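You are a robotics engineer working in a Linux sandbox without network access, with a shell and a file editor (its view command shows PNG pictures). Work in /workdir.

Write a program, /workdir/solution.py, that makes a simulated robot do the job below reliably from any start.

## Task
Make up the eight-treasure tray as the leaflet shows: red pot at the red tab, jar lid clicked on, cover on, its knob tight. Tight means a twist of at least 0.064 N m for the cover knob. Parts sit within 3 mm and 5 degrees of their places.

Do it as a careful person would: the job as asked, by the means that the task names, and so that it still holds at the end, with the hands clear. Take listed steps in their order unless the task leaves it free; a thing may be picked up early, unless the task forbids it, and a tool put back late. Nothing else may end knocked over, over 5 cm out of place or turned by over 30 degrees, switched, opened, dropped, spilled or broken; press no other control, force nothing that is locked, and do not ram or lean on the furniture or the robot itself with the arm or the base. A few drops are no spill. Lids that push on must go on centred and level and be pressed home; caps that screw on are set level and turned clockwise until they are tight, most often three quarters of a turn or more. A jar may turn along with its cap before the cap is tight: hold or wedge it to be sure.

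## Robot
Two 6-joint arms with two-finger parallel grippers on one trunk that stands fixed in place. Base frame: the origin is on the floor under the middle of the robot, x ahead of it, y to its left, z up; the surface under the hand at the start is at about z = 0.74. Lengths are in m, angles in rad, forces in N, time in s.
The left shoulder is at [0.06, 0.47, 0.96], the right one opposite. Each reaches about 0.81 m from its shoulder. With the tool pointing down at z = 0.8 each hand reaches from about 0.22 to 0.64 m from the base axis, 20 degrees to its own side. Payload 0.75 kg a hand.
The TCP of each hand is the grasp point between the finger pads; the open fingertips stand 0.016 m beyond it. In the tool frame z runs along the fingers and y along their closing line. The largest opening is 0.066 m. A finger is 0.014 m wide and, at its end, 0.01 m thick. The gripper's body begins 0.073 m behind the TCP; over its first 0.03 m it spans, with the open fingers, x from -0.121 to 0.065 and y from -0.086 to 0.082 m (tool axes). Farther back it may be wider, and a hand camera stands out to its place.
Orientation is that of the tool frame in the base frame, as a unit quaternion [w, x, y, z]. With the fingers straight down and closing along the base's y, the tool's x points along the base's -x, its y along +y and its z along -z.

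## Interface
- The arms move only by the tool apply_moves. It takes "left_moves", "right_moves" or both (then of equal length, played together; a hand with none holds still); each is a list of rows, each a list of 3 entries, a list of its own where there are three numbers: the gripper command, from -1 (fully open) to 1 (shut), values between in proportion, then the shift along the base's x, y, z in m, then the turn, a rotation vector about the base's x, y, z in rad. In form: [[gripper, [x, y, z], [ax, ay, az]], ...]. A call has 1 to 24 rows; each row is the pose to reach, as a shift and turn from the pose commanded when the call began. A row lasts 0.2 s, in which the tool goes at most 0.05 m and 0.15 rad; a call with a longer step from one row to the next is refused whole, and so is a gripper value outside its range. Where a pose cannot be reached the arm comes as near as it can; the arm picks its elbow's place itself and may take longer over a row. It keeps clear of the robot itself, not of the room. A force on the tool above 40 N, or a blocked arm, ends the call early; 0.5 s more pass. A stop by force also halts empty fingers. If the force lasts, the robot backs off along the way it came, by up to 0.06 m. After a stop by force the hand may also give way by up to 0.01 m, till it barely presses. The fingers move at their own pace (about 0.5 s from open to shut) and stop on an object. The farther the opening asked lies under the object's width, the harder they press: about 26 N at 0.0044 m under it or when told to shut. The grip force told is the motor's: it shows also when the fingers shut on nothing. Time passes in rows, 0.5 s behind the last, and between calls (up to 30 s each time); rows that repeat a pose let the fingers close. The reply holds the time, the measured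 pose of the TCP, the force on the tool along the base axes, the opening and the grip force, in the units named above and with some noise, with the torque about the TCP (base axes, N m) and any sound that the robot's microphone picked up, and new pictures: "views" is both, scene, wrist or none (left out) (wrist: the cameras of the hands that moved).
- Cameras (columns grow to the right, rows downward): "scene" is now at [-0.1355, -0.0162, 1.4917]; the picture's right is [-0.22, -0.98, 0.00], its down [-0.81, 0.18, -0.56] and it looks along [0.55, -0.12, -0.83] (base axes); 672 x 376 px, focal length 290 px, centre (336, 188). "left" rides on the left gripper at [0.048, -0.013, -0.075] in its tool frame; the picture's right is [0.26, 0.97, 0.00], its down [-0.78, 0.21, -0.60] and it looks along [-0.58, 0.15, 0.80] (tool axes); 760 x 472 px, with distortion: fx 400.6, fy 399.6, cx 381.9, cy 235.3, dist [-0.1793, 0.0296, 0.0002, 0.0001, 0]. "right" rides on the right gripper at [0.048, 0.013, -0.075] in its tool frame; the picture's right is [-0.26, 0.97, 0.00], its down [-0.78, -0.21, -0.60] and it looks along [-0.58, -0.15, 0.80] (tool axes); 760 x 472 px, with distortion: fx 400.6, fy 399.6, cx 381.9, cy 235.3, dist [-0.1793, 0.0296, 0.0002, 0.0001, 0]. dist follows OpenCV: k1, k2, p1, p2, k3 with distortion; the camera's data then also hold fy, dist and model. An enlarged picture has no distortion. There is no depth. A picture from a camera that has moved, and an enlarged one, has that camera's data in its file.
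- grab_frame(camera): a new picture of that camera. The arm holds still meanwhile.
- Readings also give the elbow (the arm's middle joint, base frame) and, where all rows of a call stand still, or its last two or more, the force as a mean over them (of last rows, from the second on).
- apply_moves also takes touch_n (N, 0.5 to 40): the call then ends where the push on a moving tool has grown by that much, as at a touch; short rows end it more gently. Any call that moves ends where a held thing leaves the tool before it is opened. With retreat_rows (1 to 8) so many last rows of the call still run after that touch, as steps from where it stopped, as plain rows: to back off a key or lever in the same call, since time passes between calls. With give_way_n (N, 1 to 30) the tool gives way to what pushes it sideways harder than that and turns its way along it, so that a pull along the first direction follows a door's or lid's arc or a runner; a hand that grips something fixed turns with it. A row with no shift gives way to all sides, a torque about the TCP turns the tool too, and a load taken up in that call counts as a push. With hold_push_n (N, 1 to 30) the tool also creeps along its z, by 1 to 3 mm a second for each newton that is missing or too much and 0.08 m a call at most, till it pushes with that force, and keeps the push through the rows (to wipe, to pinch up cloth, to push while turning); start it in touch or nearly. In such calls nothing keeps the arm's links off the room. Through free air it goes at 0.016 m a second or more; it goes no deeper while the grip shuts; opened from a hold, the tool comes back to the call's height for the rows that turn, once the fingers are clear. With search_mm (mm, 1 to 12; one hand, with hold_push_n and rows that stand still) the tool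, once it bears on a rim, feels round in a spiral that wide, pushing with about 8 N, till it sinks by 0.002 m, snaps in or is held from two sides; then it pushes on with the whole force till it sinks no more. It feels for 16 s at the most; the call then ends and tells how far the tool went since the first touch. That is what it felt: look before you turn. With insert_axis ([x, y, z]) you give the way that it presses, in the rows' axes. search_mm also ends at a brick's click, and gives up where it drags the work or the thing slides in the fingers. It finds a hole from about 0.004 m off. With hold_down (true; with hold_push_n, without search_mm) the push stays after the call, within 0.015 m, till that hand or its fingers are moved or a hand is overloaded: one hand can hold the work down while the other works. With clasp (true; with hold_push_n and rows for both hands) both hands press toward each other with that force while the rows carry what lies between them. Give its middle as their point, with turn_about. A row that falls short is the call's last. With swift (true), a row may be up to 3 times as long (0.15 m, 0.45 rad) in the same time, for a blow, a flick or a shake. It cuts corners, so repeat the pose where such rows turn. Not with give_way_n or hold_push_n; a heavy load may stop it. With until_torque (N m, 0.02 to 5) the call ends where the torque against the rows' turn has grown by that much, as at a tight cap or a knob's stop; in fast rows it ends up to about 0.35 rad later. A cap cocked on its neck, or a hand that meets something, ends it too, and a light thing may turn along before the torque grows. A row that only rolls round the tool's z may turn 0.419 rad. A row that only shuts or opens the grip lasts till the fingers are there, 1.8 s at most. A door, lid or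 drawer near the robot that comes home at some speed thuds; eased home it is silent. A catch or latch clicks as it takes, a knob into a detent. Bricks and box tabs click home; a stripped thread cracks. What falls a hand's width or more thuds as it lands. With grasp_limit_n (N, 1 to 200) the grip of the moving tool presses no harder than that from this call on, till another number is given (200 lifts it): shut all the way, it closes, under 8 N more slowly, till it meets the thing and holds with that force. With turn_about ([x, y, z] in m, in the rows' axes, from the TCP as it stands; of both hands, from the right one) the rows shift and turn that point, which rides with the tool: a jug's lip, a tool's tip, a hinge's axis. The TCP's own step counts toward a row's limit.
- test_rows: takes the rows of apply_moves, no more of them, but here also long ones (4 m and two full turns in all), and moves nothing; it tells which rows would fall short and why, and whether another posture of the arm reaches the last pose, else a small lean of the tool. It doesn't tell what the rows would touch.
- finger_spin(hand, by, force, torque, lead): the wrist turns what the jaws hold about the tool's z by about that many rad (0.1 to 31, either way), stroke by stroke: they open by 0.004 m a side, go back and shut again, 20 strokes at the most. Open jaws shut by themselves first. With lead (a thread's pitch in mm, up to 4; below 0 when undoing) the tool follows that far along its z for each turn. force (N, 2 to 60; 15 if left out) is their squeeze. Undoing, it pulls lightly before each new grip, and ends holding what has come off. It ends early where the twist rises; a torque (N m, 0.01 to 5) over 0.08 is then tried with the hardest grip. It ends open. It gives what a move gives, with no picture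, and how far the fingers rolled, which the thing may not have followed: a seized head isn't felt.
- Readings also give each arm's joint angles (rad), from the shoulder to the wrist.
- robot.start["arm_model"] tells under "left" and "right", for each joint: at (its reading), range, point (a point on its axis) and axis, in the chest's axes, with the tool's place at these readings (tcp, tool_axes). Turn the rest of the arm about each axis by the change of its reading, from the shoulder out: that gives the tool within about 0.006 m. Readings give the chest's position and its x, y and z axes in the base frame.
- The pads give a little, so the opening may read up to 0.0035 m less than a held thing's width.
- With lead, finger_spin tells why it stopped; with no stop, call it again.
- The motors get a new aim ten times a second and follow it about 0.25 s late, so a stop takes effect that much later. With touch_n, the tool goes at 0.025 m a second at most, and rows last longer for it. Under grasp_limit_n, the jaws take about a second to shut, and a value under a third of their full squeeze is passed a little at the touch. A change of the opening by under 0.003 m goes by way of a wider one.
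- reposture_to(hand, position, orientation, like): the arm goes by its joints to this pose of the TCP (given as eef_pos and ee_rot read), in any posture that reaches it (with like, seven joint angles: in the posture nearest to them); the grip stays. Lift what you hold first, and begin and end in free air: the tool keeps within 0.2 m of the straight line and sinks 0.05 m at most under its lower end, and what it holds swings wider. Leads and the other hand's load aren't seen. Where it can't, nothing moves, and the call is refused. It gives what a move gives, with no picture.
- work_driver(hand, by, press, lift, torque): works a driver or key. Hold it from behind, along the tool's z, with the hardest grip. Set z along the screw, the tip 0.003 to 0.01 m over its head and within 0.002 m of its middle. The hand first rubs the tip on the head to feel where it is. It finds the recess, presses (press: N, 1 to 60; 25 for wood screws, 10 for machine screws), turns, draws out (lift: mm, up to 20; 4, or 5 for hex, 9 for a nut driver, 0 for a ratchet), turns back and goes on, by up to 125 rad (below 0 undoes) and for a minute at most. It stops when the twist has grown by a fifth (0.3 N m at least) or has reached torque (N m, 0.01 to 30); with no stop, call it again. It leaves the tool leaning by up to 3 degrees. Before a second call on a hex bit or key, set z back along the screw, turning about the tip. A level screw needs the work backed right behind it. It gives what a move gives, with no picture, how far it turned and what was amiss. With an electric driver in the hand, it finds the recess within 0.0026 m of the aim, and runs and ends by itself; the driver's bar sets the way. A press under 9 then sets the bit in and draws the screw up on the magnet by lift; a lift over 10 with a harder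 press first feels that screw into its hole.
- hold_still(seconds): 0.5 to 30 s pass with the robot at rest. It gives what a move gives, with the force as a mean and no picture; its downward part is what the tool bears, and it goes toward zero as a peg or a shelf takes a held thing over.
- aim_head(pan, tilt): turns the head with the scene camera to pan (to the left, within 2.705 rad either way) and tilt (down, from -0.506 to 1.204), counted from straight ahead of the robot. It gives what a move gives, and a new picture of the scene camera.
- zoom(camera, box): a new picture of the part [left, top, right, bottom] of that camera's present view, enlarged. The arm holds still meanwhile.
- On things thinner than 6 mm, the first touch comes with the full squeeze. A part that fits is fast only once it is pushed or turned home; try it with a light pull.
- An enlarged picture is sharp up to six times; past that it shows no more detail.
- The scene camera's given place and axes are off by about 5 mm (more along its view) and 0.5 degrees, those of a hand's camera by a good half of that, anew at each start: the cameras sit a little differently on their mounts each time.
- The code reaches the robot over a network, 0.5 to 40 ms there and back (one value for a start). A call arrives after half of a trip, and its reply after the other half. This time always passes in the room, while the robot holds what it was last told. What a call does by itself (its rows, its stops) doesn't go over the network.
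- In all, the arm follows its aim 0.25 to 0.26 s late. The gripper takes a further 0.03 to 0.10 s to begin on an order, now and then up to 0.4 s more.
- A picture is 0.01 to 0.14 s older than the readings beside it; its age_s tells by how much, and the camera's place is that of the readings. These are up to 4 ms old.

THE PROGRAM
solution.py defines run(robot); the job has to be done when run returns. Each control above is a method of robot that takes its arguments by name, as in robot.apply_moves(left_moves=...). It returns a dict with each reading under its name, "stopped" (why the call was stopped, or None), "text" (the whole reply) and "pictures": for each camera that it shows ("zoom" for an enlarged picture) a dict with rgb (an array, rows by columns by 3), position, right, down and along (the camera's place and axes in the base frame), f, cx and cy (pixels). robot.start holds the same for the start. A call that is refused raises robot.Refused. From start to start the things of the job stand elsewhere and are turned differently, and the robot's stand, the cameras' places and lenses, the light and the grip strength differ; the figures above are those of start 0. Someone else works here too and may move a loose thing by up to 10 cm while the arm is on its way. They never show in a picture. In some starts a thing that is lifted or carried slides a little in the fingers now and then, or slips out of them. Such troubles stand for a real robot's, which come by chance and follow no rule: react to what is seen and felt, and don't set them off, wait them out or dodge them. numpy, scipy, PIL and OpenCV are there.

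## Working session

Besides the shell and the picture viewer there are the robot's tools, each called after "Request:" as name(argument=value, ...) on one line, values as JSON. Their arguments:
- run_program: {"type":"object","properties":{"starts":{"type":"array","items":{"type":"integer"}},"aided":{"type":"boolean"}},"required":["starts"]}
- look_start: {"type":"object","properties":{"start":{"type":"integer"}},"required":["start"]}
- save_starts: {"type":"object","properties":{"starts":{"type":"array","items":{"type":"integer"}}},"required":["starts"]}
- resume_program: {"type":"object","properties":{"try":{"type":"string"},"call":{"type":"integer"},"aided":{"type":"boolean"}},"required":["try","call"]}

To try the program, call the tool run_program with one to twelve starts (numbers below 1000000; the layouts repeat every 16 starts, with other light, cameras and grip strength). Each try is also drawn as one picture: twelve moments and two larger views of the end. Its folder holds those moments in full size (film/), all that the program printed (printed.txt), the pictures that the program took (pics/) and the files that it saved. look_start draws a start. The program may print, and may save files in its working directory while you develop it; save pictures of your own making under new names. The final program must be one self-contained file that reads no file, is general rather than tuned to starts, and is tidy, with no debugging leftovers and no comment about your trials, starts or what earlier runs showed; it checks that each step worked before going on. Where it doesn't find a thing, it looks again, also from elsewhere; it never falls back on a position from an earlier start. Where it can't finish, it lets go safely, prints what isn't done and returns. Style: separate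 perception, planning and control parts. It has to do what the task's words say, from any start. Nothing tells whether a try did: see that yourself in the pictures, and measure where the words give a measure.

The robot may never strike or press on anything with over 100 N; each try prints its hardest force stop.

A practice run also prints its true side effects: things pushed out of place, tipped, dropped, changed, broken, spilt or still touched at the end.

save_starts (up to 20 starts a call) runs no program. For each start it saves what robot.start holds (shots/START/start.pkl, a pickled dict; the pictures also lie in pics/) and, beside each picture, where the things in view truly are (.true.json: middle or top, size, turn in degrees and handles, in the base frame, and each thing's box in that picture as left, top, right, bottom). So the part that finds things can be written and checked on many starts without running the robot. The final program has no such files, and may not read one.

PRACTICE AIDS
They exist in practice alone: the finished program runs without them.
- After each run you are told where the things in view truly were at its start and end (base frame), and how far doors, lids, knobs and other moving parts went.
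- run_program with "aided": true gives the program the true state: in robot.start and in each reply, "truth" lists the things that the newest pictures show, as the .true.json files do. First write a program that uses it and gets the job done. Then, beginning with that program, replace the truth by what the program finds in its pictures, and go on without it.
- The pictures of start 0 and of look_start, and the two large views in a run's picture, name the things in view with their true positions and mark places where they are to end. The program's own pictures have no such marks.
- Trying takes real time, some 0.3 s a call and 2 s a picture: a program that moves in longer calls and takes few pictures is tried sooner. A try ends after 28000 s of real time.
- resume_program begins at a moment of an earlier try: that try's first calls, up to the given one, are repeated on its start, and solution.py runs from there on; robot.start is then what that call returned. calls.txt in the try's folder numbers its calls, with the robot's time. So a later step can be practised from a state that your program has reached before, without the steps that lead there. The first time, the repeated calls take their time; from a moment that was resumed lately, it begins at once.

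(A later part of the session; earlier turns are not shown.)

```bash
cd /workdir; cat src/24_search.py src/60_job.py
```

```text
# ======================================================================================================
# Perception: finding things, and what else stands on the table
# ======================================================================================================

WORK_AREA = np.array([[0.15, -0.7], [0.9, 0.7]])
LEAFLET_SLOPE = np.tan(60 * DEG)


def table_grid(cell):
    xs, ys = (np.arange(low, high, cell) for low, high in WORK_AREA.T)
    return np.stack(np.meshgrid(xs, ys, [TABLE_Z], indexing="ij"), axis=-1)[:, :, 0]


def blots(view, thing, decoys):
    """The places where a view has a patch of the thing's colour and size, other than the decoys; each with its score."""
    paint, width, height = thing.blot
    cell = max(0.003, width / 25)
    grid = table_grid(cell)
    pixels = view.project(grid + height * UP)
    shown = view.holds(pixels)
    match = sampled(view.paint_map(paint) * ~covered(view, decoys), pixels) * shown
    if paint != "black":
        match *= ramp(sampled(view.hsv[..., 2], pixels), 0.0, 0.7)
    score = cv2.GaussianBlur(match, (0, 0), width / cell / 4) - cv2.GaussianBlur(match, (0, 0), width / cell / 1.5)
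    peaks = (score == cv2.dilate(score, np.ones((9, 9)))) & (score > 0.06) & shown
    return zip(score[peaks], grid[peaks])


def upright_ways(thing):
    return [rot_z(yaw) for yaw in np.arange(0, thing.period or 0.1, min(15 * DEG, thing.period / 6) or 1)]


def fallen_ways(thing):
    """Rotations in which a thing may have come to rest after a fall: level, leaning on something, on a side or on its head."""
    leans = [rot_of(lean * DEG * axis) for lean, count in ((12, 6), (30, 10)) for axis in ring(1, 0, count)]
    overturned = [rest[:3, :3] for rest in thing.lying] + [rot_y(np.pi)] * bool(thing.lying)
    return ([lean @ way for lean in [np.eye(3), *leans] for way in upright_ways(thing)]
            + [rot_z(yaw * DEG) @ way for way in overturned for yaw in range(0, 360, 15)])


def level_under(view, pixel, others):
    """The height of what a fallen thing lies on, if it shows at a pixel."""
    levels = [other.pose[2, 3] + other.deck for other in others]
    return max([TABLE_Z] + [level for other, level in zip(others, levels)
                            if cv2.pointPolygonTest(footprint(other), view.on_level(pixel, level + 0.012)[:2], True) > -0.005])


def fitted_near(view, thing, place, others, fallen):
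    """Tries the thing's model, turned every way, near a place. Gives the best pose and the share of its edges found."""
    reach = (0.004 + 0.2 * thing.blot[1]) * view.focal[0] / length(place - view.eye)
    step = max(2.0, reach / 7)
    shifts = np.mgrid[-reach:reach + 0.1:step, -reach:reach + 0.1:step].reshape(2, -1).T
    blot, sight = thing.blot[2] * UP, unit(place - view.eye)
    pixel = view.project(place + blot)
    doubt = free_doubt(0.008, 8 * DEG) + doubt_along(0.02 * sight) if fallen else SOUGHT + doubt_along(0.01 * sight)
    level, trials = level_under(view, pixel, others) if fallen else TABLE_Z, []
    for way in fallen_ways(thing) if fallen else upright_ways(thing):
        height = level - ((thing.shape.hull.corners - blot) @ way[2]).min()
        body = Body(pose_of(view.on_level(pixel, height) - way @ blot, way), thing.shape, doubt)
        sighting = Sighting(view, body, [] if fallen else others)
        if len(sighting.edges) >= 15:
            trials.append((sighting.contrast(shifts, 1.5 + step / 2).max() / len(sighting.edges), body))
    best = (None, 0.0)
    for contrast, body in sorted(trials, key=lambda trial: -trial[0])[:16 if fallen else 5 if thing.period > np.pi else 1]:
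        if contrast > 0.05:
            fit = Fit([view], [body], others, fixed_cameras=True).slide([(view, [body])], reach)
            found, share = fit.refine((12, 7, 4, 3) if fallen else (7, 4, 3)).support(body)
            whole = np.mean(view.holds(view.project(carry(body.pose, thing.shape.hull.corners))))
            if found >= 15 and share * np.sqrt(whole) > best[1]:
                best = (come_to_rest(view, body, level), share * np.sqrt(whole))
    return best[1] > 0.4 and better_lookalike(thing, best[0], [view], others) or best


def better_lookalike(thing, pose, views, others):
    """A pose in which the thing looks much as in a given one and suits the views clearly better, with the share of its edges
    found; or None. Edges found count for a pose, and edges missed against it."""
    trials = []
    for change in [np.eye(4), *thing.lookalikes] if thing.lookalikes else []:
        body = Body(pose @ change, thing.shape, ASKEW if lies_askew(pose) else SOUGHT)
        if not trials or carry(body.pose, thing.shape.hull.corners)[:, 2].min() > TABLE_Z - 0.01:
            fit = Fit(views, [body], others, fixed_cameras=True).refine((12, 7, 4, 3))
            found, share = fit.support(body)
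            trials.append((2 * found - fit.expected(body) + (0 if trials else 10 + 0.1 * found), body.pose, share))
    best = max(trials, key=lambda trial: trial[0], default=None)
    return best[1:] if trials and best is not trials[0] and best[2] > 0.5 else None


def come_to_rest(view, body, level):
    """The pose of a body that one view has fitted, moved along the line of sight so that it lies between the table and
    a level."""
    place, lowest = body.pose[:3, 3], carry(body.pose, body.shape.hull.corners)[:, 2].min()
    if level == TABLE_Z and tilt_of(body.pose) < 4 * DEG:
        return standing(view.on_level(view.project(place), TABLE_Z), yaw_of(body.pose))
    return pose_of(view.on_level(view.project(place), place[2] - lowest + np.clip(lowest, TABLE_Z, level + 0.02 * (level > TABLE_Z))),
                   body.pose[:3, :3])


def locate(thing, views, others, near=None, fallen=False, decoys=()):
    """Where the thing stands on the table according to the views, if given not far from a place; or None. If it may have
    fallen, it is also looked for on top of other things, leaning and on its side."""
    taken = [] if fallen else [footprint(other) for other in others]
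    leads = [(score, place, view) for view in views for score, place in blots(view, thing, decoys)
             if (near is None or length((place - near)[:2]) < 0.15)
             and all(cv2.pointPolygonTest(outline, place[:2], False) < 0 for outline in taken)]
    best, best_share = None, 0.5
    for _, place, view in sorted(leads, key=lambda lead: -lead[0])[:6 if fallen else 30]:
        pose, share = fitted_near(view, thing, place, others, fallen)
        if share > best_share:
            best, best_share = pose, share
        if best_share > (0.9 if fallen else 0.8):
            break
    return best, best_share


def footprint(thing):
    return cv2.convexHull(thing.corners()[:, :2].astype(np.float32))


def tab_turn(tray, views, others):
    """The turn that brings the tray's x to its red tab, or None if no tab shows."""
    scores = np.zeros(8)
    for view in views:
        red = view.paint_map("red").copy()
        for other in others:
            red *= 1 - view.silhouette(other.pose, other.shape.solids, 1)
        pixels = view.project([carry(turned(tray.pose, k * np.pi / 4), TRAY_TAB) for k in range(8)])
        scores = np.maximum(scores, (sampled(red, pixels) * view.holds(pixels)).mean(axis=1))
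    return scores.argmax() * np.pi / 4 if scores.max() > 0.2 else None


def covered(view, things):
    return np.any([view.silhouette(thing.pose, [thing.shape.hull], 4) for thing in things], axis=0)


def closed(mask, size):
    return cv2.morphologyEx(mask.astype(np.uint8), cv2.MORPH_CLOSE, np.ones((size, size)))


def foreign_heights(views, things, cell):
    """How tall anything that is not part of the job can be at each place of the table: as tall as the upright above
    that place stays on dark or coloured parts of the pictures."""
    grid, rises = table_grid(cell), np.arange(0, 0.151, 0.005)
    foreign, bare = np.zeros((2, len(rises), *grid.shape[:2]), bool)
    for view in views:
        marked = closed(((view.hsv[..., 1] > 0.25) | (view.hsv[..., 2] < 0.6)) & ~covered(view, things), 13)
        for k, rise in enumerate(rises):
            pixels = view.project(grid + rise * UP)
            shown = view.holds(pixels)
            hit = sampled(marked, pixels) > 0
            foreign[k] |= shown & hit
            bare[k] |= shown & ~hit
    standing_part = np.logical_and.accumulate(foreign | ~bare & (rises > 0)[:, None, None], axis=0)
    heights = np.max((standing_part & foreign) * rises[:, None, None], axis=0)
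    heights[grid[..., 0] < min(thing.corners()[:, 0].min() for thing in things)] = 0
    heights = cv2.morphologyEx(heights.astype(np.float32), cv2.MORPH_OPEN, np.ones((2, 2)))
    board = leaflet_heights(views, things, grid)
    return np.where(board > 0, board, heights).astype(np.float32)


def leaflet_heights(views, things, grid):
    """The heights of the leaflet: a wide, printed board that leans back behind the things."""
    printed = np.zeros(grid.shape[:2], np.uint8)
    for view in views:
        known, pixels = covered(view, things), view.project(grid)
        crisp = cv2.morphologyEx(view.image, cv2.MORPH_GRADIENT, np.ones((3, 3))).max(axis=2) > 0.07
        printed |= view.holds(pixels) & (sampled(closed(crisp & ~known, 55) * ~known, pixels) > 0)
    labels = cv2.connectedComponents(cv2.morphologyEx(printed, cv2.MORPH_OPEN, np.ones((21, 21))))[1]
    middle = np.mean([thing.pose[:3, 3] for thing in things], axis=0)
    behind = labels[(grid[..., 0] > middle[0]) & (np.abs(grid[..., 1] - middle[1]) < 0.15) & (labels > 0)]
    if not len(behind):
        return np.zeros(grid.shape[:2])
    board = labels == np.bincount(behind).argmax()
    foot = np.percentile(grid[board.argmax(axis=0), 0, 0][board.any(axis=0)], 20)
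    across = (board & (grid[..., 0] < foot + 0.04)).any(axis=0)
    return across * (grid[..., 0] >= foot) * np.clip((grid[..., 0] - foot) * LEAFLET_SLOPE, 0.013, 0.26)


# ======================================================================================================
# The job
# ======================================================================================================

Step = collections.namedtuple("Step", "words done action things", defaults=[()])


class Job:
    """Works through the leaflet's steps. After a trouble it clears the hands, looks over the table afresh and goes on
    with the first step that is not done."""

    MOST_TRIES = 10

    def __init__(self, robot):
        self.link, self.kit = Link(robot), Kit()
        self.arms = [Arm(self.link, side) for side in ("left", "right")]
        self.eyes = Eyes(self.link, self.kit)
        self.planner = Planner(self.kit, self.arms, self.eyes)
        self.hands = Hands(self.kit, self.arms, self.eyes, self.planner)
        self.tray_shifted, self.tray_settled = np.zeros(3), None
        self.ready = self.knob_tight = False
        self.failures = collections.Counter()  # by thing, since the last step that worked

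    def tray_in_reach(self):
        """Whether the tray still stands where it was found to be within reach, or has no wall left to be shifted by."""
        if all(pot.placed for pot in self.kit.pots):
            return True
        return self.tray_settled is not None and length(self.kit.tray.pose[:3, 3] - self.tray_settled) < 0.02

    def trusts(self, thing):
        """Whether a thing is taken to be where it seems: it showed well, and not too much has failed with it."""
        return thing not in self.eyes.unsure and self.failures[thing] < 2

    def steps(self):
        kit = self.kit
        yield Step("look over the table", self.ready, self.get_ready)
        yield Step("find the tray", kit.tray.pose is not None, self.search, [kit.tray])
        for thing in kit.loose():
            yield Step(f"make sure of the {thing.name}", self.trusts(thing), self.search, [thing])
            yield Step(f"set the {thing.name} upright", not thing.askew, self.set_upright, [thing])
        yield Step("bring the tray within reach", kit.tray.pose is not None and self.tray_in_reach(), self.shift_tray)
        for thing in kit.sequence:
            yield Step(f"find the {thing.name}", thing.pose is not None, self.search, [thing])
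            yield Step(f"put the {thing.name} in its place", thing.placed, self.bring, [thing])
            if thing is kit.lid:
                yield Step("click the jar lid on", "snap" in self.link.sounds, self.click_lid)
        yield Step("tighten the cover knob", self.knob_tight, self.tighten_knob)
        yield Step("take the hands away", self.hands.working is None, self.hands.park)

    def steps_left(self):
        return [step for step in self.steps() if not step.done]

    def work(self):
        tries = collections.Counter()
        while self.steps_left():
            step = self.steps_left()[0]
            tries[step.words] += 1
            if tries[step.words] > self.MOST_TRIES:
                break
            try:
                step.action(*step.things)
                self.failures.clear()
            except Changed as news:
                print(f"Planning anew: {news}.")
                if any(arm.load for arm in self.arms):
                    self.recover()
            except Trouble as trouble:
                print(f"Could not {step.words}: {trouble}.")
                self.failures.update(step.things)
                self.recover()

    def recover(self):
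        for attempt in range(6):
            try:
                if attempt >= 3:
                    self.hands.unload()
                self.hands.get_clear()
                if self.ready:
                    self.eyes.survey()
                return
            except Trouble as trouble:
                print(f"Could not clear the hands: {trouble}.")

    def get_ready(self):
        """Takes the arms out of the head's view, finds the things, and lets each arm learn where it is."""
        for arm in self.arms:
            arm.swing_to(arm.rest)
        for arm in self.arms:
            self.hands.learn_mount(arm)
        self.eyes.aim_head(0, 0.9)
        self.eyes.survey()
        if not self.kit.found():
            raise Trouble("nothing of the job is to be seen")
        self.planner.mark_bench()
        middle = np.mean([thing.pose[1, 3] for thing in self.kit.found()])
        for arm in self.arms:
            self.hands.look_over(arm, 0.36, middle / 2 + 0.16 * arm.sign)
        self.ready = True

    def search(self, thing):
        """Looks for a thing with the hands, from one place after another, until it shows well; keeps what suits best."""
        last_seen = np.array([0.5, 0]) if thing.pose is None else thing.pose[:2, 3]
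        places = [(arm, x, y * arm.sign) for arm in self.arms for x in (0.28, 0.42) for y in (0.06, 0.22, 0.38)]
        best, best_share = None, 0.0
        for arm, x, y in sorted(places, key=lambda place: length(last_seen - place[1:] - [0.15, 0])):
            self.hands.look_over(arm, x, y)
            share = self.eyes.find([thing], self.eyes.last_views)[thing]
            if thing.pose is not None and share > best_share:
                best, best_share = thing.pose, share
            thing.pose = best
            if best_share > 0.8:
                break
        if thing.pose is None:
            raise Trouble("it is nowhere to be seen")
        self.eyes.unsure.discard(thing)

    def set_upright(self, thing):
        self.hands.move_to_spot(self.planner.righting(thing))

    def shift_tray(self):
        """Shifts the tray a little where that makes its places easier to reach; what is in its way is moved first."""
        tray = self.kit.tray
        shift, in_way = self.planner.tray_shift(self.tray_shifted)
        for thing in in_way:
            self.hands.move_to_spot(self.planner.route(thing, shifted(self.kit.place_of(thing), shift), self.planner.swept(shift)))
        if shift.any():
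            self.hands.drag_tray(self.planner.drag(shift))
        self.tray_shifted, self.tray_settled = self.tray_shifted + shift, tray.pose[:3, 3]

    def bring(self, thing):
        """Brings a thing to its place, or one step nearer to it."""
        leg = self.planner.next_leg(thing)
        if leg.spot is None:
            self.hands.move_into_tray(leg)
        else:
            self.hands.move_to_spot(leg)

    def click_lid(self):
        self.hands.press_lid(self.planner.press(self.kit.lid))

    def tighten_knob(self):
        self.hands.screw_on(*self.planner.strokes(self.kit.knob))
        self.knob_tight = True


def run(robot):
    job = Job(robot)
    job.work()
    if job.steps_left():
        job.recover()
        print("Not done: " + "; ".join(step.words for step in job.steps_left()) + ".")
    else:
        print("The tray is made up and its knob is tight.")
```

```bash
cd /workdir; cat src/30_planner.py
```

```text
# ======================================================================================================
# Planning: grips, routes and paths
# ======================================================================================================

class Site:
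    """The heights, over the table, of what stands on it: the given things and anything foreign."""

    CELL = 0.002

    def __init__(self, things, foreign, margin=0.003):
        heights = np.zeros(table_grid(self.CELL).shape[:2], np.float32)
        solids = [carry(thing.pose, solid.corners) for thing in things for solid in thing.shape.solids + thing.shape.glass]
        for corners in sorted(solids, key=lambda corners: corners[:, 2].max()):
            self.draw(heights, corners, corners[:, 2].max() - TABLE_Z)
        foreign = cv2.resize(foreign, heights.shape[::-1], interpolation=cv2.INTER_NEAREST)
        self.taken = (heights > 0) | (foreign > 0.012)
        self.tight, self.roomy, self.foreign = self.grown(heights, margin), self.grown(heights, 0.012), self.grown(foreign, 0.01)

    @classmethod
    def draw(cls, image, corners, value):
        cells = np.round((corners[:, :2] - WORK_AREA[0]) / cls.CELL)[:, ::-1].astype(np.int32)
        cv2.fillConvexPoly(image, cv2.convexHull(cells), float(value))

    def grown(self, heights, margin):
        size = 2 * round(margin / self.CELL) + 1
        return cv2.dilate(np.where(heights > 0, heights + margin, -0.002), cv2.getStructuringElement(cv2.MORPH_ELLIPSE, (size, size)))

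    def cells(self, x, y):
        return tuple(np.clip(((values - low) / self.CELL + 0.5).astype(int), 0, size - 1)
                     for values, low, size in zip((x, y), WORK_AREA[0], self.taken.shape))

    def depths(self, poses, points):
        """For each pose, how deep the points reach into the things (with a tight and a roomy margin) and into
        anything foreign (below 0 they are clear), and how many of them are in anything foreign."""
        rows = []
        for part in np.array_split(poses, 1 + len(poses) // 2000):
            x, y, z = np.moveaxis(part[:, :3] @ np.c_[points, np.ones(len(points))].T, 1, 0)
            cells = self.cells(x, y)
            depths = [heights[cells] + TABLE_Z - z for heights in (self.tight, self.roomy, self.foreign)]
            rows.append([*(depth.max(axis=1) for depth in depths), ramp(depths[2], 0, 0.012).sum(axis=1)])
        return np.hstack(rows)


class Leg:
    """One pick and place: the arm, the tool's pose in the thing's frame and the width that it grips. The thing goes to
    `spot` on the table or, without one, to its place in the tray, turned by `turn`."""

    def __init__(self, thing, arm, grip, width, spot=None, turn=0.0):
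        self.thing, self.arm, self.grip, self.width, self.spot, self.turn = thing, arm, grip, width, spot, turn
        self.gap = thing.handle.gap_for(width)

    def hover(self, tool, more=0.0):
        """A pose, drawn back from a tool pose at the thing, in which the fingertips are well over the thing."""
        return backed(tool, self.thing.corners()[:, 2].max() - carry(tool, PAD)[2] + 0.013 + more)


class Planner:
    """Chooses arms, grips and paths. A grip has an azimuth, and a lean about the line along which the fingers close;
    leaning outward lengthens the reach."""

    AZIMUTHS, LEANS = np.arange(24) * 15 * DEG, np.arange(-20, 56, 5) * DEG
    SPOT_COST = 2.5

    def __init__(self, kit, arms, eyes):
        self.kit, self.arms, self.eyes = kit, arms, eyes
        self.bench = np.zeros(table_grid(Site.CELL).shape[:2], np.uint8)
        self.troubles = []

    def mark_bench(self):
        """Things may be put down on the part of the table where they stand now."""
        Site.draw(self.bench, np.vstack([thing.corners() for thing in self.kit.found()]), 1)
        self.bench = cv2.dilate(self.bench, np.ones((17, 41)))

    def give_up(self, spot):
        Site.draw(self.bench, ring(0.04, 0, 12) + spot[:3, 3], 0)

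    def site_without(self, *things, **options):
        return Site(self.kit.others(*things), self.eyes.foreign, **options)

    def grips(self, handle):
        """The tool's poses in the thing's frame, by azimuth and lean, and the width at each azimuth (nan: no grip)."""
        def grip(azimuth, lean):
            rotation = rot_z(azimuth) @ rot_y(-lean) @ DOWN
            return pose_of(handle.place + (0.004 * np.cos(lean) + 0.005 * abs(np.sin(lean))) * UP - rotation @ PAD, rotation)

        widths = np.full(len(self.AZIMUTHS), np.nan)
        widths[::len(widths) // len(handle.widths)] = handle.widths
        return np.array([[grip(azimuth, lean) for lean in self.LEANS] for azimuth in self.AZIMUTHS]), widths

    @staticmethod
    def strain(arm, tools, spare=0.0):
        """How awkward tool poses, and those a little above them, are for an arm; infinite where it can't take them with
        some leeway to spare."""
        cost = 0.6 * (np.arccos(np.clip(-tools[..., 2, 2], -1, 1)) / (45 * DEG)) ** 2
        for height in (0.0, 0.04):
            joints = arm.calibration.joints_for(raised(tools, height))
            cost = cost + (0.5 * ramp(joints[..., 1], 1.03, 1.19) ** 2 + 0.5 * ramp(joints[..., 2], 0.9, 0.53) ** 2
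                           + 0.5 * ramp(joints[..., 4], 0.7, 0.35) ** 2 + 0.25 * joints[..., 3] ** 2 + 0.02 * joints[..., 5] ** 2)
            cost = np.where(arm.chain.leeway(joints) < spare, np.inf, cost)
        return cost

    def costs(self, arm, tools, gap, site, allowed=True, spare=0.0):
        """The strain of tool poses, with more for coming near anything and for being like poses that brought trouble."""
        costs = np.where(allowed, self.strain(arm, tools, spare), np.inf)
        possible = np.isfinite(costs)
        if possible.any():
            tight, roomy, _, intruding = site.depths(tools[possible], hand_points(round(gap, 3)))
            costs[possible] += np.where(tight > 0, np.inf, ramp(roomy, 0, 0.012) + 1.5 * np.sqrt(intruding) + 0.3 * intruding)
        for pose in self.troubles:
            turn, shift = (np.linalg.norm(part, axis=(-2, -1)) for part in np.split(tools - pose, [3], axis=-1))
            costs += 0.6 * ramp(turn, 0.9, 0.3) * (shift < 0.12)
        return costs

    def next_leg(self, thing):
        """The next leg of a thing's way to its place or, where the table is too crowded for any way, one that makes room."""
        kit = self.kit
        with contextlib.suppress(Trouble):
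            return self.route(thing, kit.place_of(thing))
        for other in sorted(set(kit.loose()) - {thing}, key=lambda other: abs(other.pose[1, 3])):
            with contextlib.suppress(Trouble):
                spot = self.route(thing, kit.place_of(thing), despite=other).spot
                needed = min([pose[:3, 3] for pose in (thing.pose, spot) if pose is not None],
                             key=lambda place: length(place - other.pose[:3, 3]))
                return self.route(other, kit.place_of(other), kept_free=ring(0.07, 0) + needed)
        raise Trouble(f"no way found to bring the {thing.name} to its place")

    def route(self, thing, place, kept_free=None, despite=None):
        """The first leg of the easiest way of a thing to a place: straight there, or to a spot where it can be gripped
        anew, by either hand. With `kept_free`, the corners of an area, it goes to a spot outside that area. The thing
        given as `despite` is taken to be out of the way."""
        site, (grips, widths), gap = self.site_without(thing, despite), self.grips(thing.handle), thing.handle.widest_gap
        turns = np.arange(0, 2 * np.pi - 0.01, thing.period or self.AZIMUTHS[1])
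        goals, allowed = np.array([turned(place, turn) for turn in turns]), np.isfinite(widths)[:, None]
        fetch = np.array([self.costs(arm, thing.pose @ grips, gap, site, allowed) for arm in self.arms])
        deliver = np.array([self.costs(arm, goals[:, None, None] @ grips, gap, site, allowed) for arm in self.arms])
        options = []
        if kept_free is None:
            swing = np.abs(wrapped(turns + yaw_of(place) - yaw_of(thing.pose)))
            totals = fetch[:, None] + deliver + 0.05 * swing[:, None, None]
            options = [(cost, Leg(thing, self.arms[k], grips[a, n], widths[a], turn=turns[t]), goals[t])
                       for cost, (k, t, a, n) in cheapest(totals, 40)]
            options = [next((option for option in options if self.can_carry(*option[1:])), (np.inf, None, None))]
        if not options or options[0][0] > self.SPOT_COST + 0.5:
            options += self.detours(thing, site, fetch, deliver.min(axis=1), kept_free)
        for _, leg, goal in sorted(options, key=lambda option: option[0]):
            if leg and self.can_carry(leg, goal):
                return leg
        raise Trouble(f"no way found for the {thing.name}")

    def detours(self, thing, site, fetch, deliver, kept_free):
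        """Ways by a spot on the table, as (cost, first leg, spot)."""
        handle, (grips, widths) = thing.handle, self.grips(thing.handle)
        places, room = self.spots(thing, thing.upright, site, kept_free)
        if not len(places):
            return []
        tools = np.array([standing(place, 0) @ thing.upright for place in places])[:, None, None] @ grips
        stay = np.array([self.costs(arm, tools, handle.widest_gap + 0.004, site, spare=0.025) for arm in self.arms])
        options = []
        for y, yaw in enumerate(self.AZIMUTHS):
            there = np.roll(stay, -y, axis=2)
            onward = (there + deliver[:, None]).min(axis=(0, 2, 3), initial=np.inf if kept_free is None else 4 * self.SPOT_COST)
            onward += room[:, y] + self.SPOT_COST
            for cost, (k, s, a, n) in cheapest(there + fetch[:, None] + onward[:, None, None], 4):
                spot = standing(places[s], yaw) @ thing.upright
                options.append((cost, Leg(thing, self.arms[k], grips[a, n], widths[a], spot), spot))
        return options

    def righting(self, thing):
        """The leg that sets a fallen thing upright on a free spot or, failing that, lays it down so that this can be done."""
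        site, leans = self.site_without(thing), [pose_of(rotation=rot_y(lean * DEG)) for lean in range(0, 360, 10)]
        widths = np.repeat([width for width, _ in thing.pinches], len(leans))
        grips = np.array([frame @ lean @ pose_of(-PAD) for _, frame in thing.pinches for lean in leans])
        fetch = self.pinch_costs(thing, thing.pose[None], grips, widths, self.site_without(thing, margin=0.001))
        finish, options = None, []
        for rest in [thing.upright, *thing.lying]:
            spots, room = self.resting_poses(thing, rest, site)
            stay = self.pinch_costs(thing, spots, grips, widths, site) + room[:, None]
            if finish is None:
                finish, onward = stay.min(axis=1, keepdims=True, initial=np.inf), 0
            else:
                onward = self.SPOT_COST + (stay + finish).min(axis=(0, 2))[:, None]
            options += [(cost, Leg(thing, self.arms[k], grips[g], widths[g], spots[s]))
                        for cost, (k, s, g) in cheapest(fetch + stay + onward, 1)]
            if options and options[0][0] < 2 * self.SPOT_COST:
                break
        if options:
            return min(options, key=lambda option: option[0])[1]
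        if tilt_of(thing.pose) > 35 * DEG:
            raise Trouble(f"no way found to pick up the {thing.name}")
        return self.route(thing, self.kit.place_of(thing), kept_free=self.kit.tray.corners())

    def pinch_costs(self, thing, poses, grips, widths, site):
        """By arm, pose and grip: the cost of gripping a thing in poses that differ only in their place and azimuth."""
        costs = np.full((len(self.arms), len(poses), len(grips)), np.inf)
        for width in set(widths) if len(poses) else ():
            gap, slopes = thing.handle.gap_for(width), poses[0, 2, :3] @ grips[:, :3, :3]
            chosen = [g for g in np.flatnonzero((widths == width) & (slopes[:, 2] < -0.3) & (np.abs(slopes[:, 1]) < 0.65))
                      if self.gets_round(thing, poses[0], grips[g], gap)]
            for k, arm in enumerate(self.arms):
                costs[k][:, chosen] = self.costs(arm, poses[:, None] @ grips[chosen], gap, site) + 3 * slopes[chosen, 1] ** 2
        return costs

    @staticmethod
    def gets_round(thing, pose, grip, gap):
        """Whether the open hand can come down to a grip without touching the thing."""
        starts, ends = (carry(tool, hand_points(round(gap, 3))) for tool in (grip, inverse(pose) @ backed(pose @ grip, 0.08)))
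        return not any(solid.cuts(starts, ends, 0.002).any() for solid in thing.shape.solids + thing.shape.glass)

    def refuge(self, arm):
        """The leg that ends with an arm's load on a free spot near by."""
        thing, grip, site = arm.load, inverse(arm.hold), self.site_without(arm.load)
        for rest in [thing.upright, *thing.lying]:
            spots, room = self.resting_poses(thing, rest, site)
            costs = self.costs(arm, spots @ grip, thing.handle.gap_for(arm.gap), site) + room
            for _, index in cheapest(costs + 2 * np.linalg.norm(spots[:, :2, 3] - arm.tool[:2, 3], axis=1), 1):
                return Leg(thing, arm, grip, arm.gap, spots[index])
        raise Trouble(f"no free spot for the {thing.name}")

    def resting_poses(self, thing, rest, site):
        """Some free poses of a thing that rests on the table in a given way, and the cost of the room that it has in each."""
        places, room = self.spots(thing, rest, site)
        free = np.argwhere(np.isfinite(room))
        free = free[np.random.default_rng(0).permutation(len(free))[:1500]]
        return np.array([standing(places[s], self.AZIMUTHS[y]) @ rest for s, y in free]).reshape(-1, 4, 4), room[tuple(free.T)]

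    def spots(self, thing, rest, site, kept_free=None):
        """New, free places for a thing that rests in a given way, and the cost of the room that it has there in each azimuth."""
        free = ((self.bench > 0) & ~site.taken).astype(np.uint8)
        if kept_free is not None:
            Site.draw(free, kept_free, 0)
        distance = cv2.distanceTransform(free, cv2.DIST_L2, 5) * Site.CELL
        base = spread_over(carry(rest, thing.shape.hull.corners))[:, :2]
        wanted = np.zeros_like(free, bool)
        wanted[::14, ::14] = True
        wanted[::2, ::2] |= (distance == cv2.dilate(distance, np.ones((5, 5))))[::2, ::2]
        wanted &= np.linalg.norm((table_grid(Site.CELL) - carry(thing.pose, thing.handle.place))[..., :2], axis=-1) > 0.008
        places = table_grid(Site.CELL)[wanted & (distance > 0.5 * np.linalg.norm(base, axis=1).max())][:, :2]
        turned_base = np.array([base @ rot_z(yaw)[:2, :2].T for yaw in self.AZIMUTHS])
        room = distance[site.cells(*np.moveaxis(places[:, None, None] + turned_base, -1, 0))].min(axis=2)
        usable = room.max(axis=1, initial=0) > 0.006
        return places[usable], np.where(room > 0.006, 1.5 * ramp(room, 0.02, 0.006), np.inf)[usable]

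    def can_carry(self, leg, goal):
        ends = leg.arm.calibration.joints_for(raised(np.array([leg.thing.pose, goal]) @ leg.grip, 0.05))
        return self.level_path(leg.arm, *ends)[1] < 15 * DEG

    @staticmethod
    def level_path(arm, start, end):
        """Joint angles from one posture to another that keep a load as level as the wrist allows, and the most that the
        load tips on the way."""
        plain = np.linspace(start, end, 25)
        poses = np.array([arm.chain.pose(joints) for joints in plain])
        up = unit(np.linspace(poses[0, 2, :3], poses[-1, 2, :3], len(poses)))
        tips = np.cross(np.einsum("nij,nj->ni", poses[:, :3, :3], up), UP)
        for share in (1.0, 0.7, 0.4):
            path = arm.chain.solve(np.array([twisted(pose, np.r_[0, 0, 0, share * tip], pose[:3, 3] - Chain.HAND * pose[:3, 2])
                                             for pose, tip in zip(poses, tips)]))
            path[:, :3] = plain[:, :3]
            if path[:, 4].min() > 0.3 and np.abs(np.diff(path, axis=0)).max() < 0.4 and np.abs(path).max() < 3.05:
                return path, (1 - share) * np.linalg.norm(tips, axis=1).max()
        return plain, np.linalg.norm(tips, axis=1).max()

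    def path(self, arm, goal):
        """Runs of joint angles by which the tool goes up as far as needed, over everything on the way, and down to a pose."""
        site, start, points = self.site_without(arm.load), arm.tool, self.bulk(arm)
        level = max(min(start[2, 3], goal[2, 3]), *(self.over_everything(pose, points) for pose in (start, goal)))
        for _ in range(12):
            rise, fall = (arm.chain.within_reach(arm.calibration.joints_for(np.array(
                [raised(pose, share * max(0, level - pose[2, 3])) for share in np.linspace(0, 1, 6)]))) for pose in (start, goal))
            across = self.level_path(arm, rise[-1], fall[-1])[0] if arm.load else np.linspace(rise[-1], fall[-1], 25)
            depth = site.depths(np.array([arm.calibration.true_pose(joints) for joints in across]), points)[1:3].max()
            if depth < 0 or level > TABLE_Z + 0.25:
                break
            level += depth + 0.006
        return [run for run in (rise, across, fall[::-1]) if np.abs(run[0] - run[-1]).max() > 0.005]

    @staticmethod
    def over_everything(tool, points):
        """The tool's height at which the points clear any loose thing, wherever it may have been put."""
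        return TABLE_Z + COVER_STUD + 0.008 - (points @ tool[2, :3]).min()

    @staticmethod
    def bulk(arm):
        """Points spread over the hand and its load, in the tool frame."""
        points = hand_points(round(max(arm.gap, arm.wanted_gap), 2))
        if arm.load is None:
            return points
        corners = arm.load.shape.hull.corners
        return np.vstack([points, carry(arm.hold, np.vstack([spread_over(corners), corners]))])

    def viewpoint(self, arm, tool):
        """A free pose, drawn back from a tool pose, from which the hand's camera sees what is to be gripped there."""
        view = tool @ pose_of([0.015, 0, -0.065])
        points = self.bulk(arm)
        return raised(view, max(0.0, self.site_without().depths(view[None], points)[1, 0], self.over_everything(view, points) - view[2, 3]))

    def tray_shift(self, shifted_so_far):
        """A shift of the tray that brings all its free places within easy reach and keeps it close to where it stood, and the
        things in its way."""
        kit, filled, tools, options = self.kit, [self.kit.tray], [], []
        for thing in kit.sequence:
            (grips, widths), place = self.grips(thing.handle), kit.place_of(thing)
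            poses = place @ grips[np.isfinite(widths)].reshape(-1, 4, 4)
            tight, roomy = Site(filled, 0 * self.eyes.foreign).depths(poses, hand_points(round(thing.handle.widest_gap, 3)))[:2]
            filled.append(Body(place, thing.shape))
            if not thing.placed:
                tools.append((poses[tight < 0], ramp(roomy[tight < 0], 0, 0.012)))
        for shift in box(*[0.006 * np.arange(-10, 11)] * 2, (0,)):
            away = length(shifted_so_far + shift)
            if not shift.any() or away < 0.061 and not self.hemmed_in(shift):
                worst = max(min((self.strain(arm, shifted(poses, shift)) + near).min() for arm in self.arms) for poses, near in tools)
                outline = cv2.convexHull(self.swept(shift)[:, :2].astype(np.float32))
                in_way = [thing for thing in kit.loose() if shift.any() and cv2.intersectConvexConvex(outline, footprint(thing))[0] > 0]
                options.append((min(worst, 20) + 0.5 * shift.any() + 15 * length(shift) + 0.8 * len(in_way) + 3 * (away > 0.044), shift, in_way))
        return min(options, key=lambda option: option[0])[1:]

    def hemmed_in(self, shift):
        """Whether the tray would end on something that is not part of the job."""
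        places = carry(shifted(self.kit.tray.pose, shift), ring(0.12, 0))[:, :2]
        cells = np.clip((places - WORK_AREA[0]) / Eyes.FOREIGN_CELL, 0, np.array(self.eyes.foreign.shape) - 1).astype(int)
        return self.eyes.foreign[tuple(cells.T)].max() > 0.012

    def swept(self, shift):
        """Corners of the area that the tray and its tab take up while they are shifted."""
        corners = carry(self.kit.tray.pose, np.vstack([octagon(0.1215, 0), box((0.137,), (-0.02, 0.02), (0,))]))
        return np.vstack([corners, corners + shift])

    def drag(self, shift):
        """The leg that shifts the tray, gripped by one of the walls across the way."""
        tray, site, options = self.kit.tray, self.site_without(self.kit.tray), []
        grips, widths = self.grips(tray.handle)
        for wall in np.arange(8) * np.pi / 4:
            poses = pose_of(rotation=rot_z(wall)) @ grips[np.isfinite(widths)]
            slant = length(np.cross(turned(tray.pose, wall)[:3, 1], unit(shift)))
            for arm in self.arms:
                costs = sum(self.costs(arm, shifted(tray.pose, way) @ poses, tray.handle.widest_gap, site) for way in (0 * shift, shift))
                options += [(cost + 2 * slant, Leg(tray, arm, poses[index], widths[0], shifted(tray.pose, shift)))
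                            for cost, index in cheapest(costs, 1)]
        if not options:
            raise Trouble("no wall of the tray is within reach")
        return min(options, key=lambda option: option[0])[1]

    def press(self, thing):
        """The leg that brings the nearly shut fingertips onto the middle of a thing's top."""
        grips = self.grips(Handle((0, 0, thing.height), [0.0] * 24, 0.006))[0]
        costs = np.array([self.costs(arm, thing.pose @ grips, 0.012, self.site_without(thing)) for arm in self.arms])
        for _, (k, a, n) in cheapest(costs, 1):
            return Leg(thing, self.arms[k], grips[a, n], 0.0)
        raise Trouble(f"the {thing.name} is out of reach")

    def strokes(self, knob):
        """The leg by which the knob on its stud is gripped for a stroke, and how far the hand can turn it from there."""
        (grips, widths), site, options = self.grips(knob.handle), self.site_without(knob), []
        for arm in self.arms:
            costs = self.costs(arm, knob.pose @ grips, knob.handle.widest_gap, site)
            for count in range(2, 11):
                worst = np.max([np.roll(costs, k, axis=0) for k in range(count + 1)], axis=0)
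                options += [(cost + 2.5 / count, Leg(knob, arm, grips[index], widths[0]), self.AZIMUTHS[count])
                            for cost, index in cheapest(worst, 1)]
        if not options:
            raise Trouble(f"the {knob.name} is out of reach")
        return min(options, key=lambda option: option[0])[1:]


def cheapest(costs, count):
    """The lowest finite entries of an array, as (cost, index)."""
    flat = costs.ravel()
    finite = np.flatnonzero(np.isfinite(flat))
    return [(flat[k], np.unravel_index(k, costs.shape)) for k in finite[np.argsort(flat[finite])[:count]]]
```

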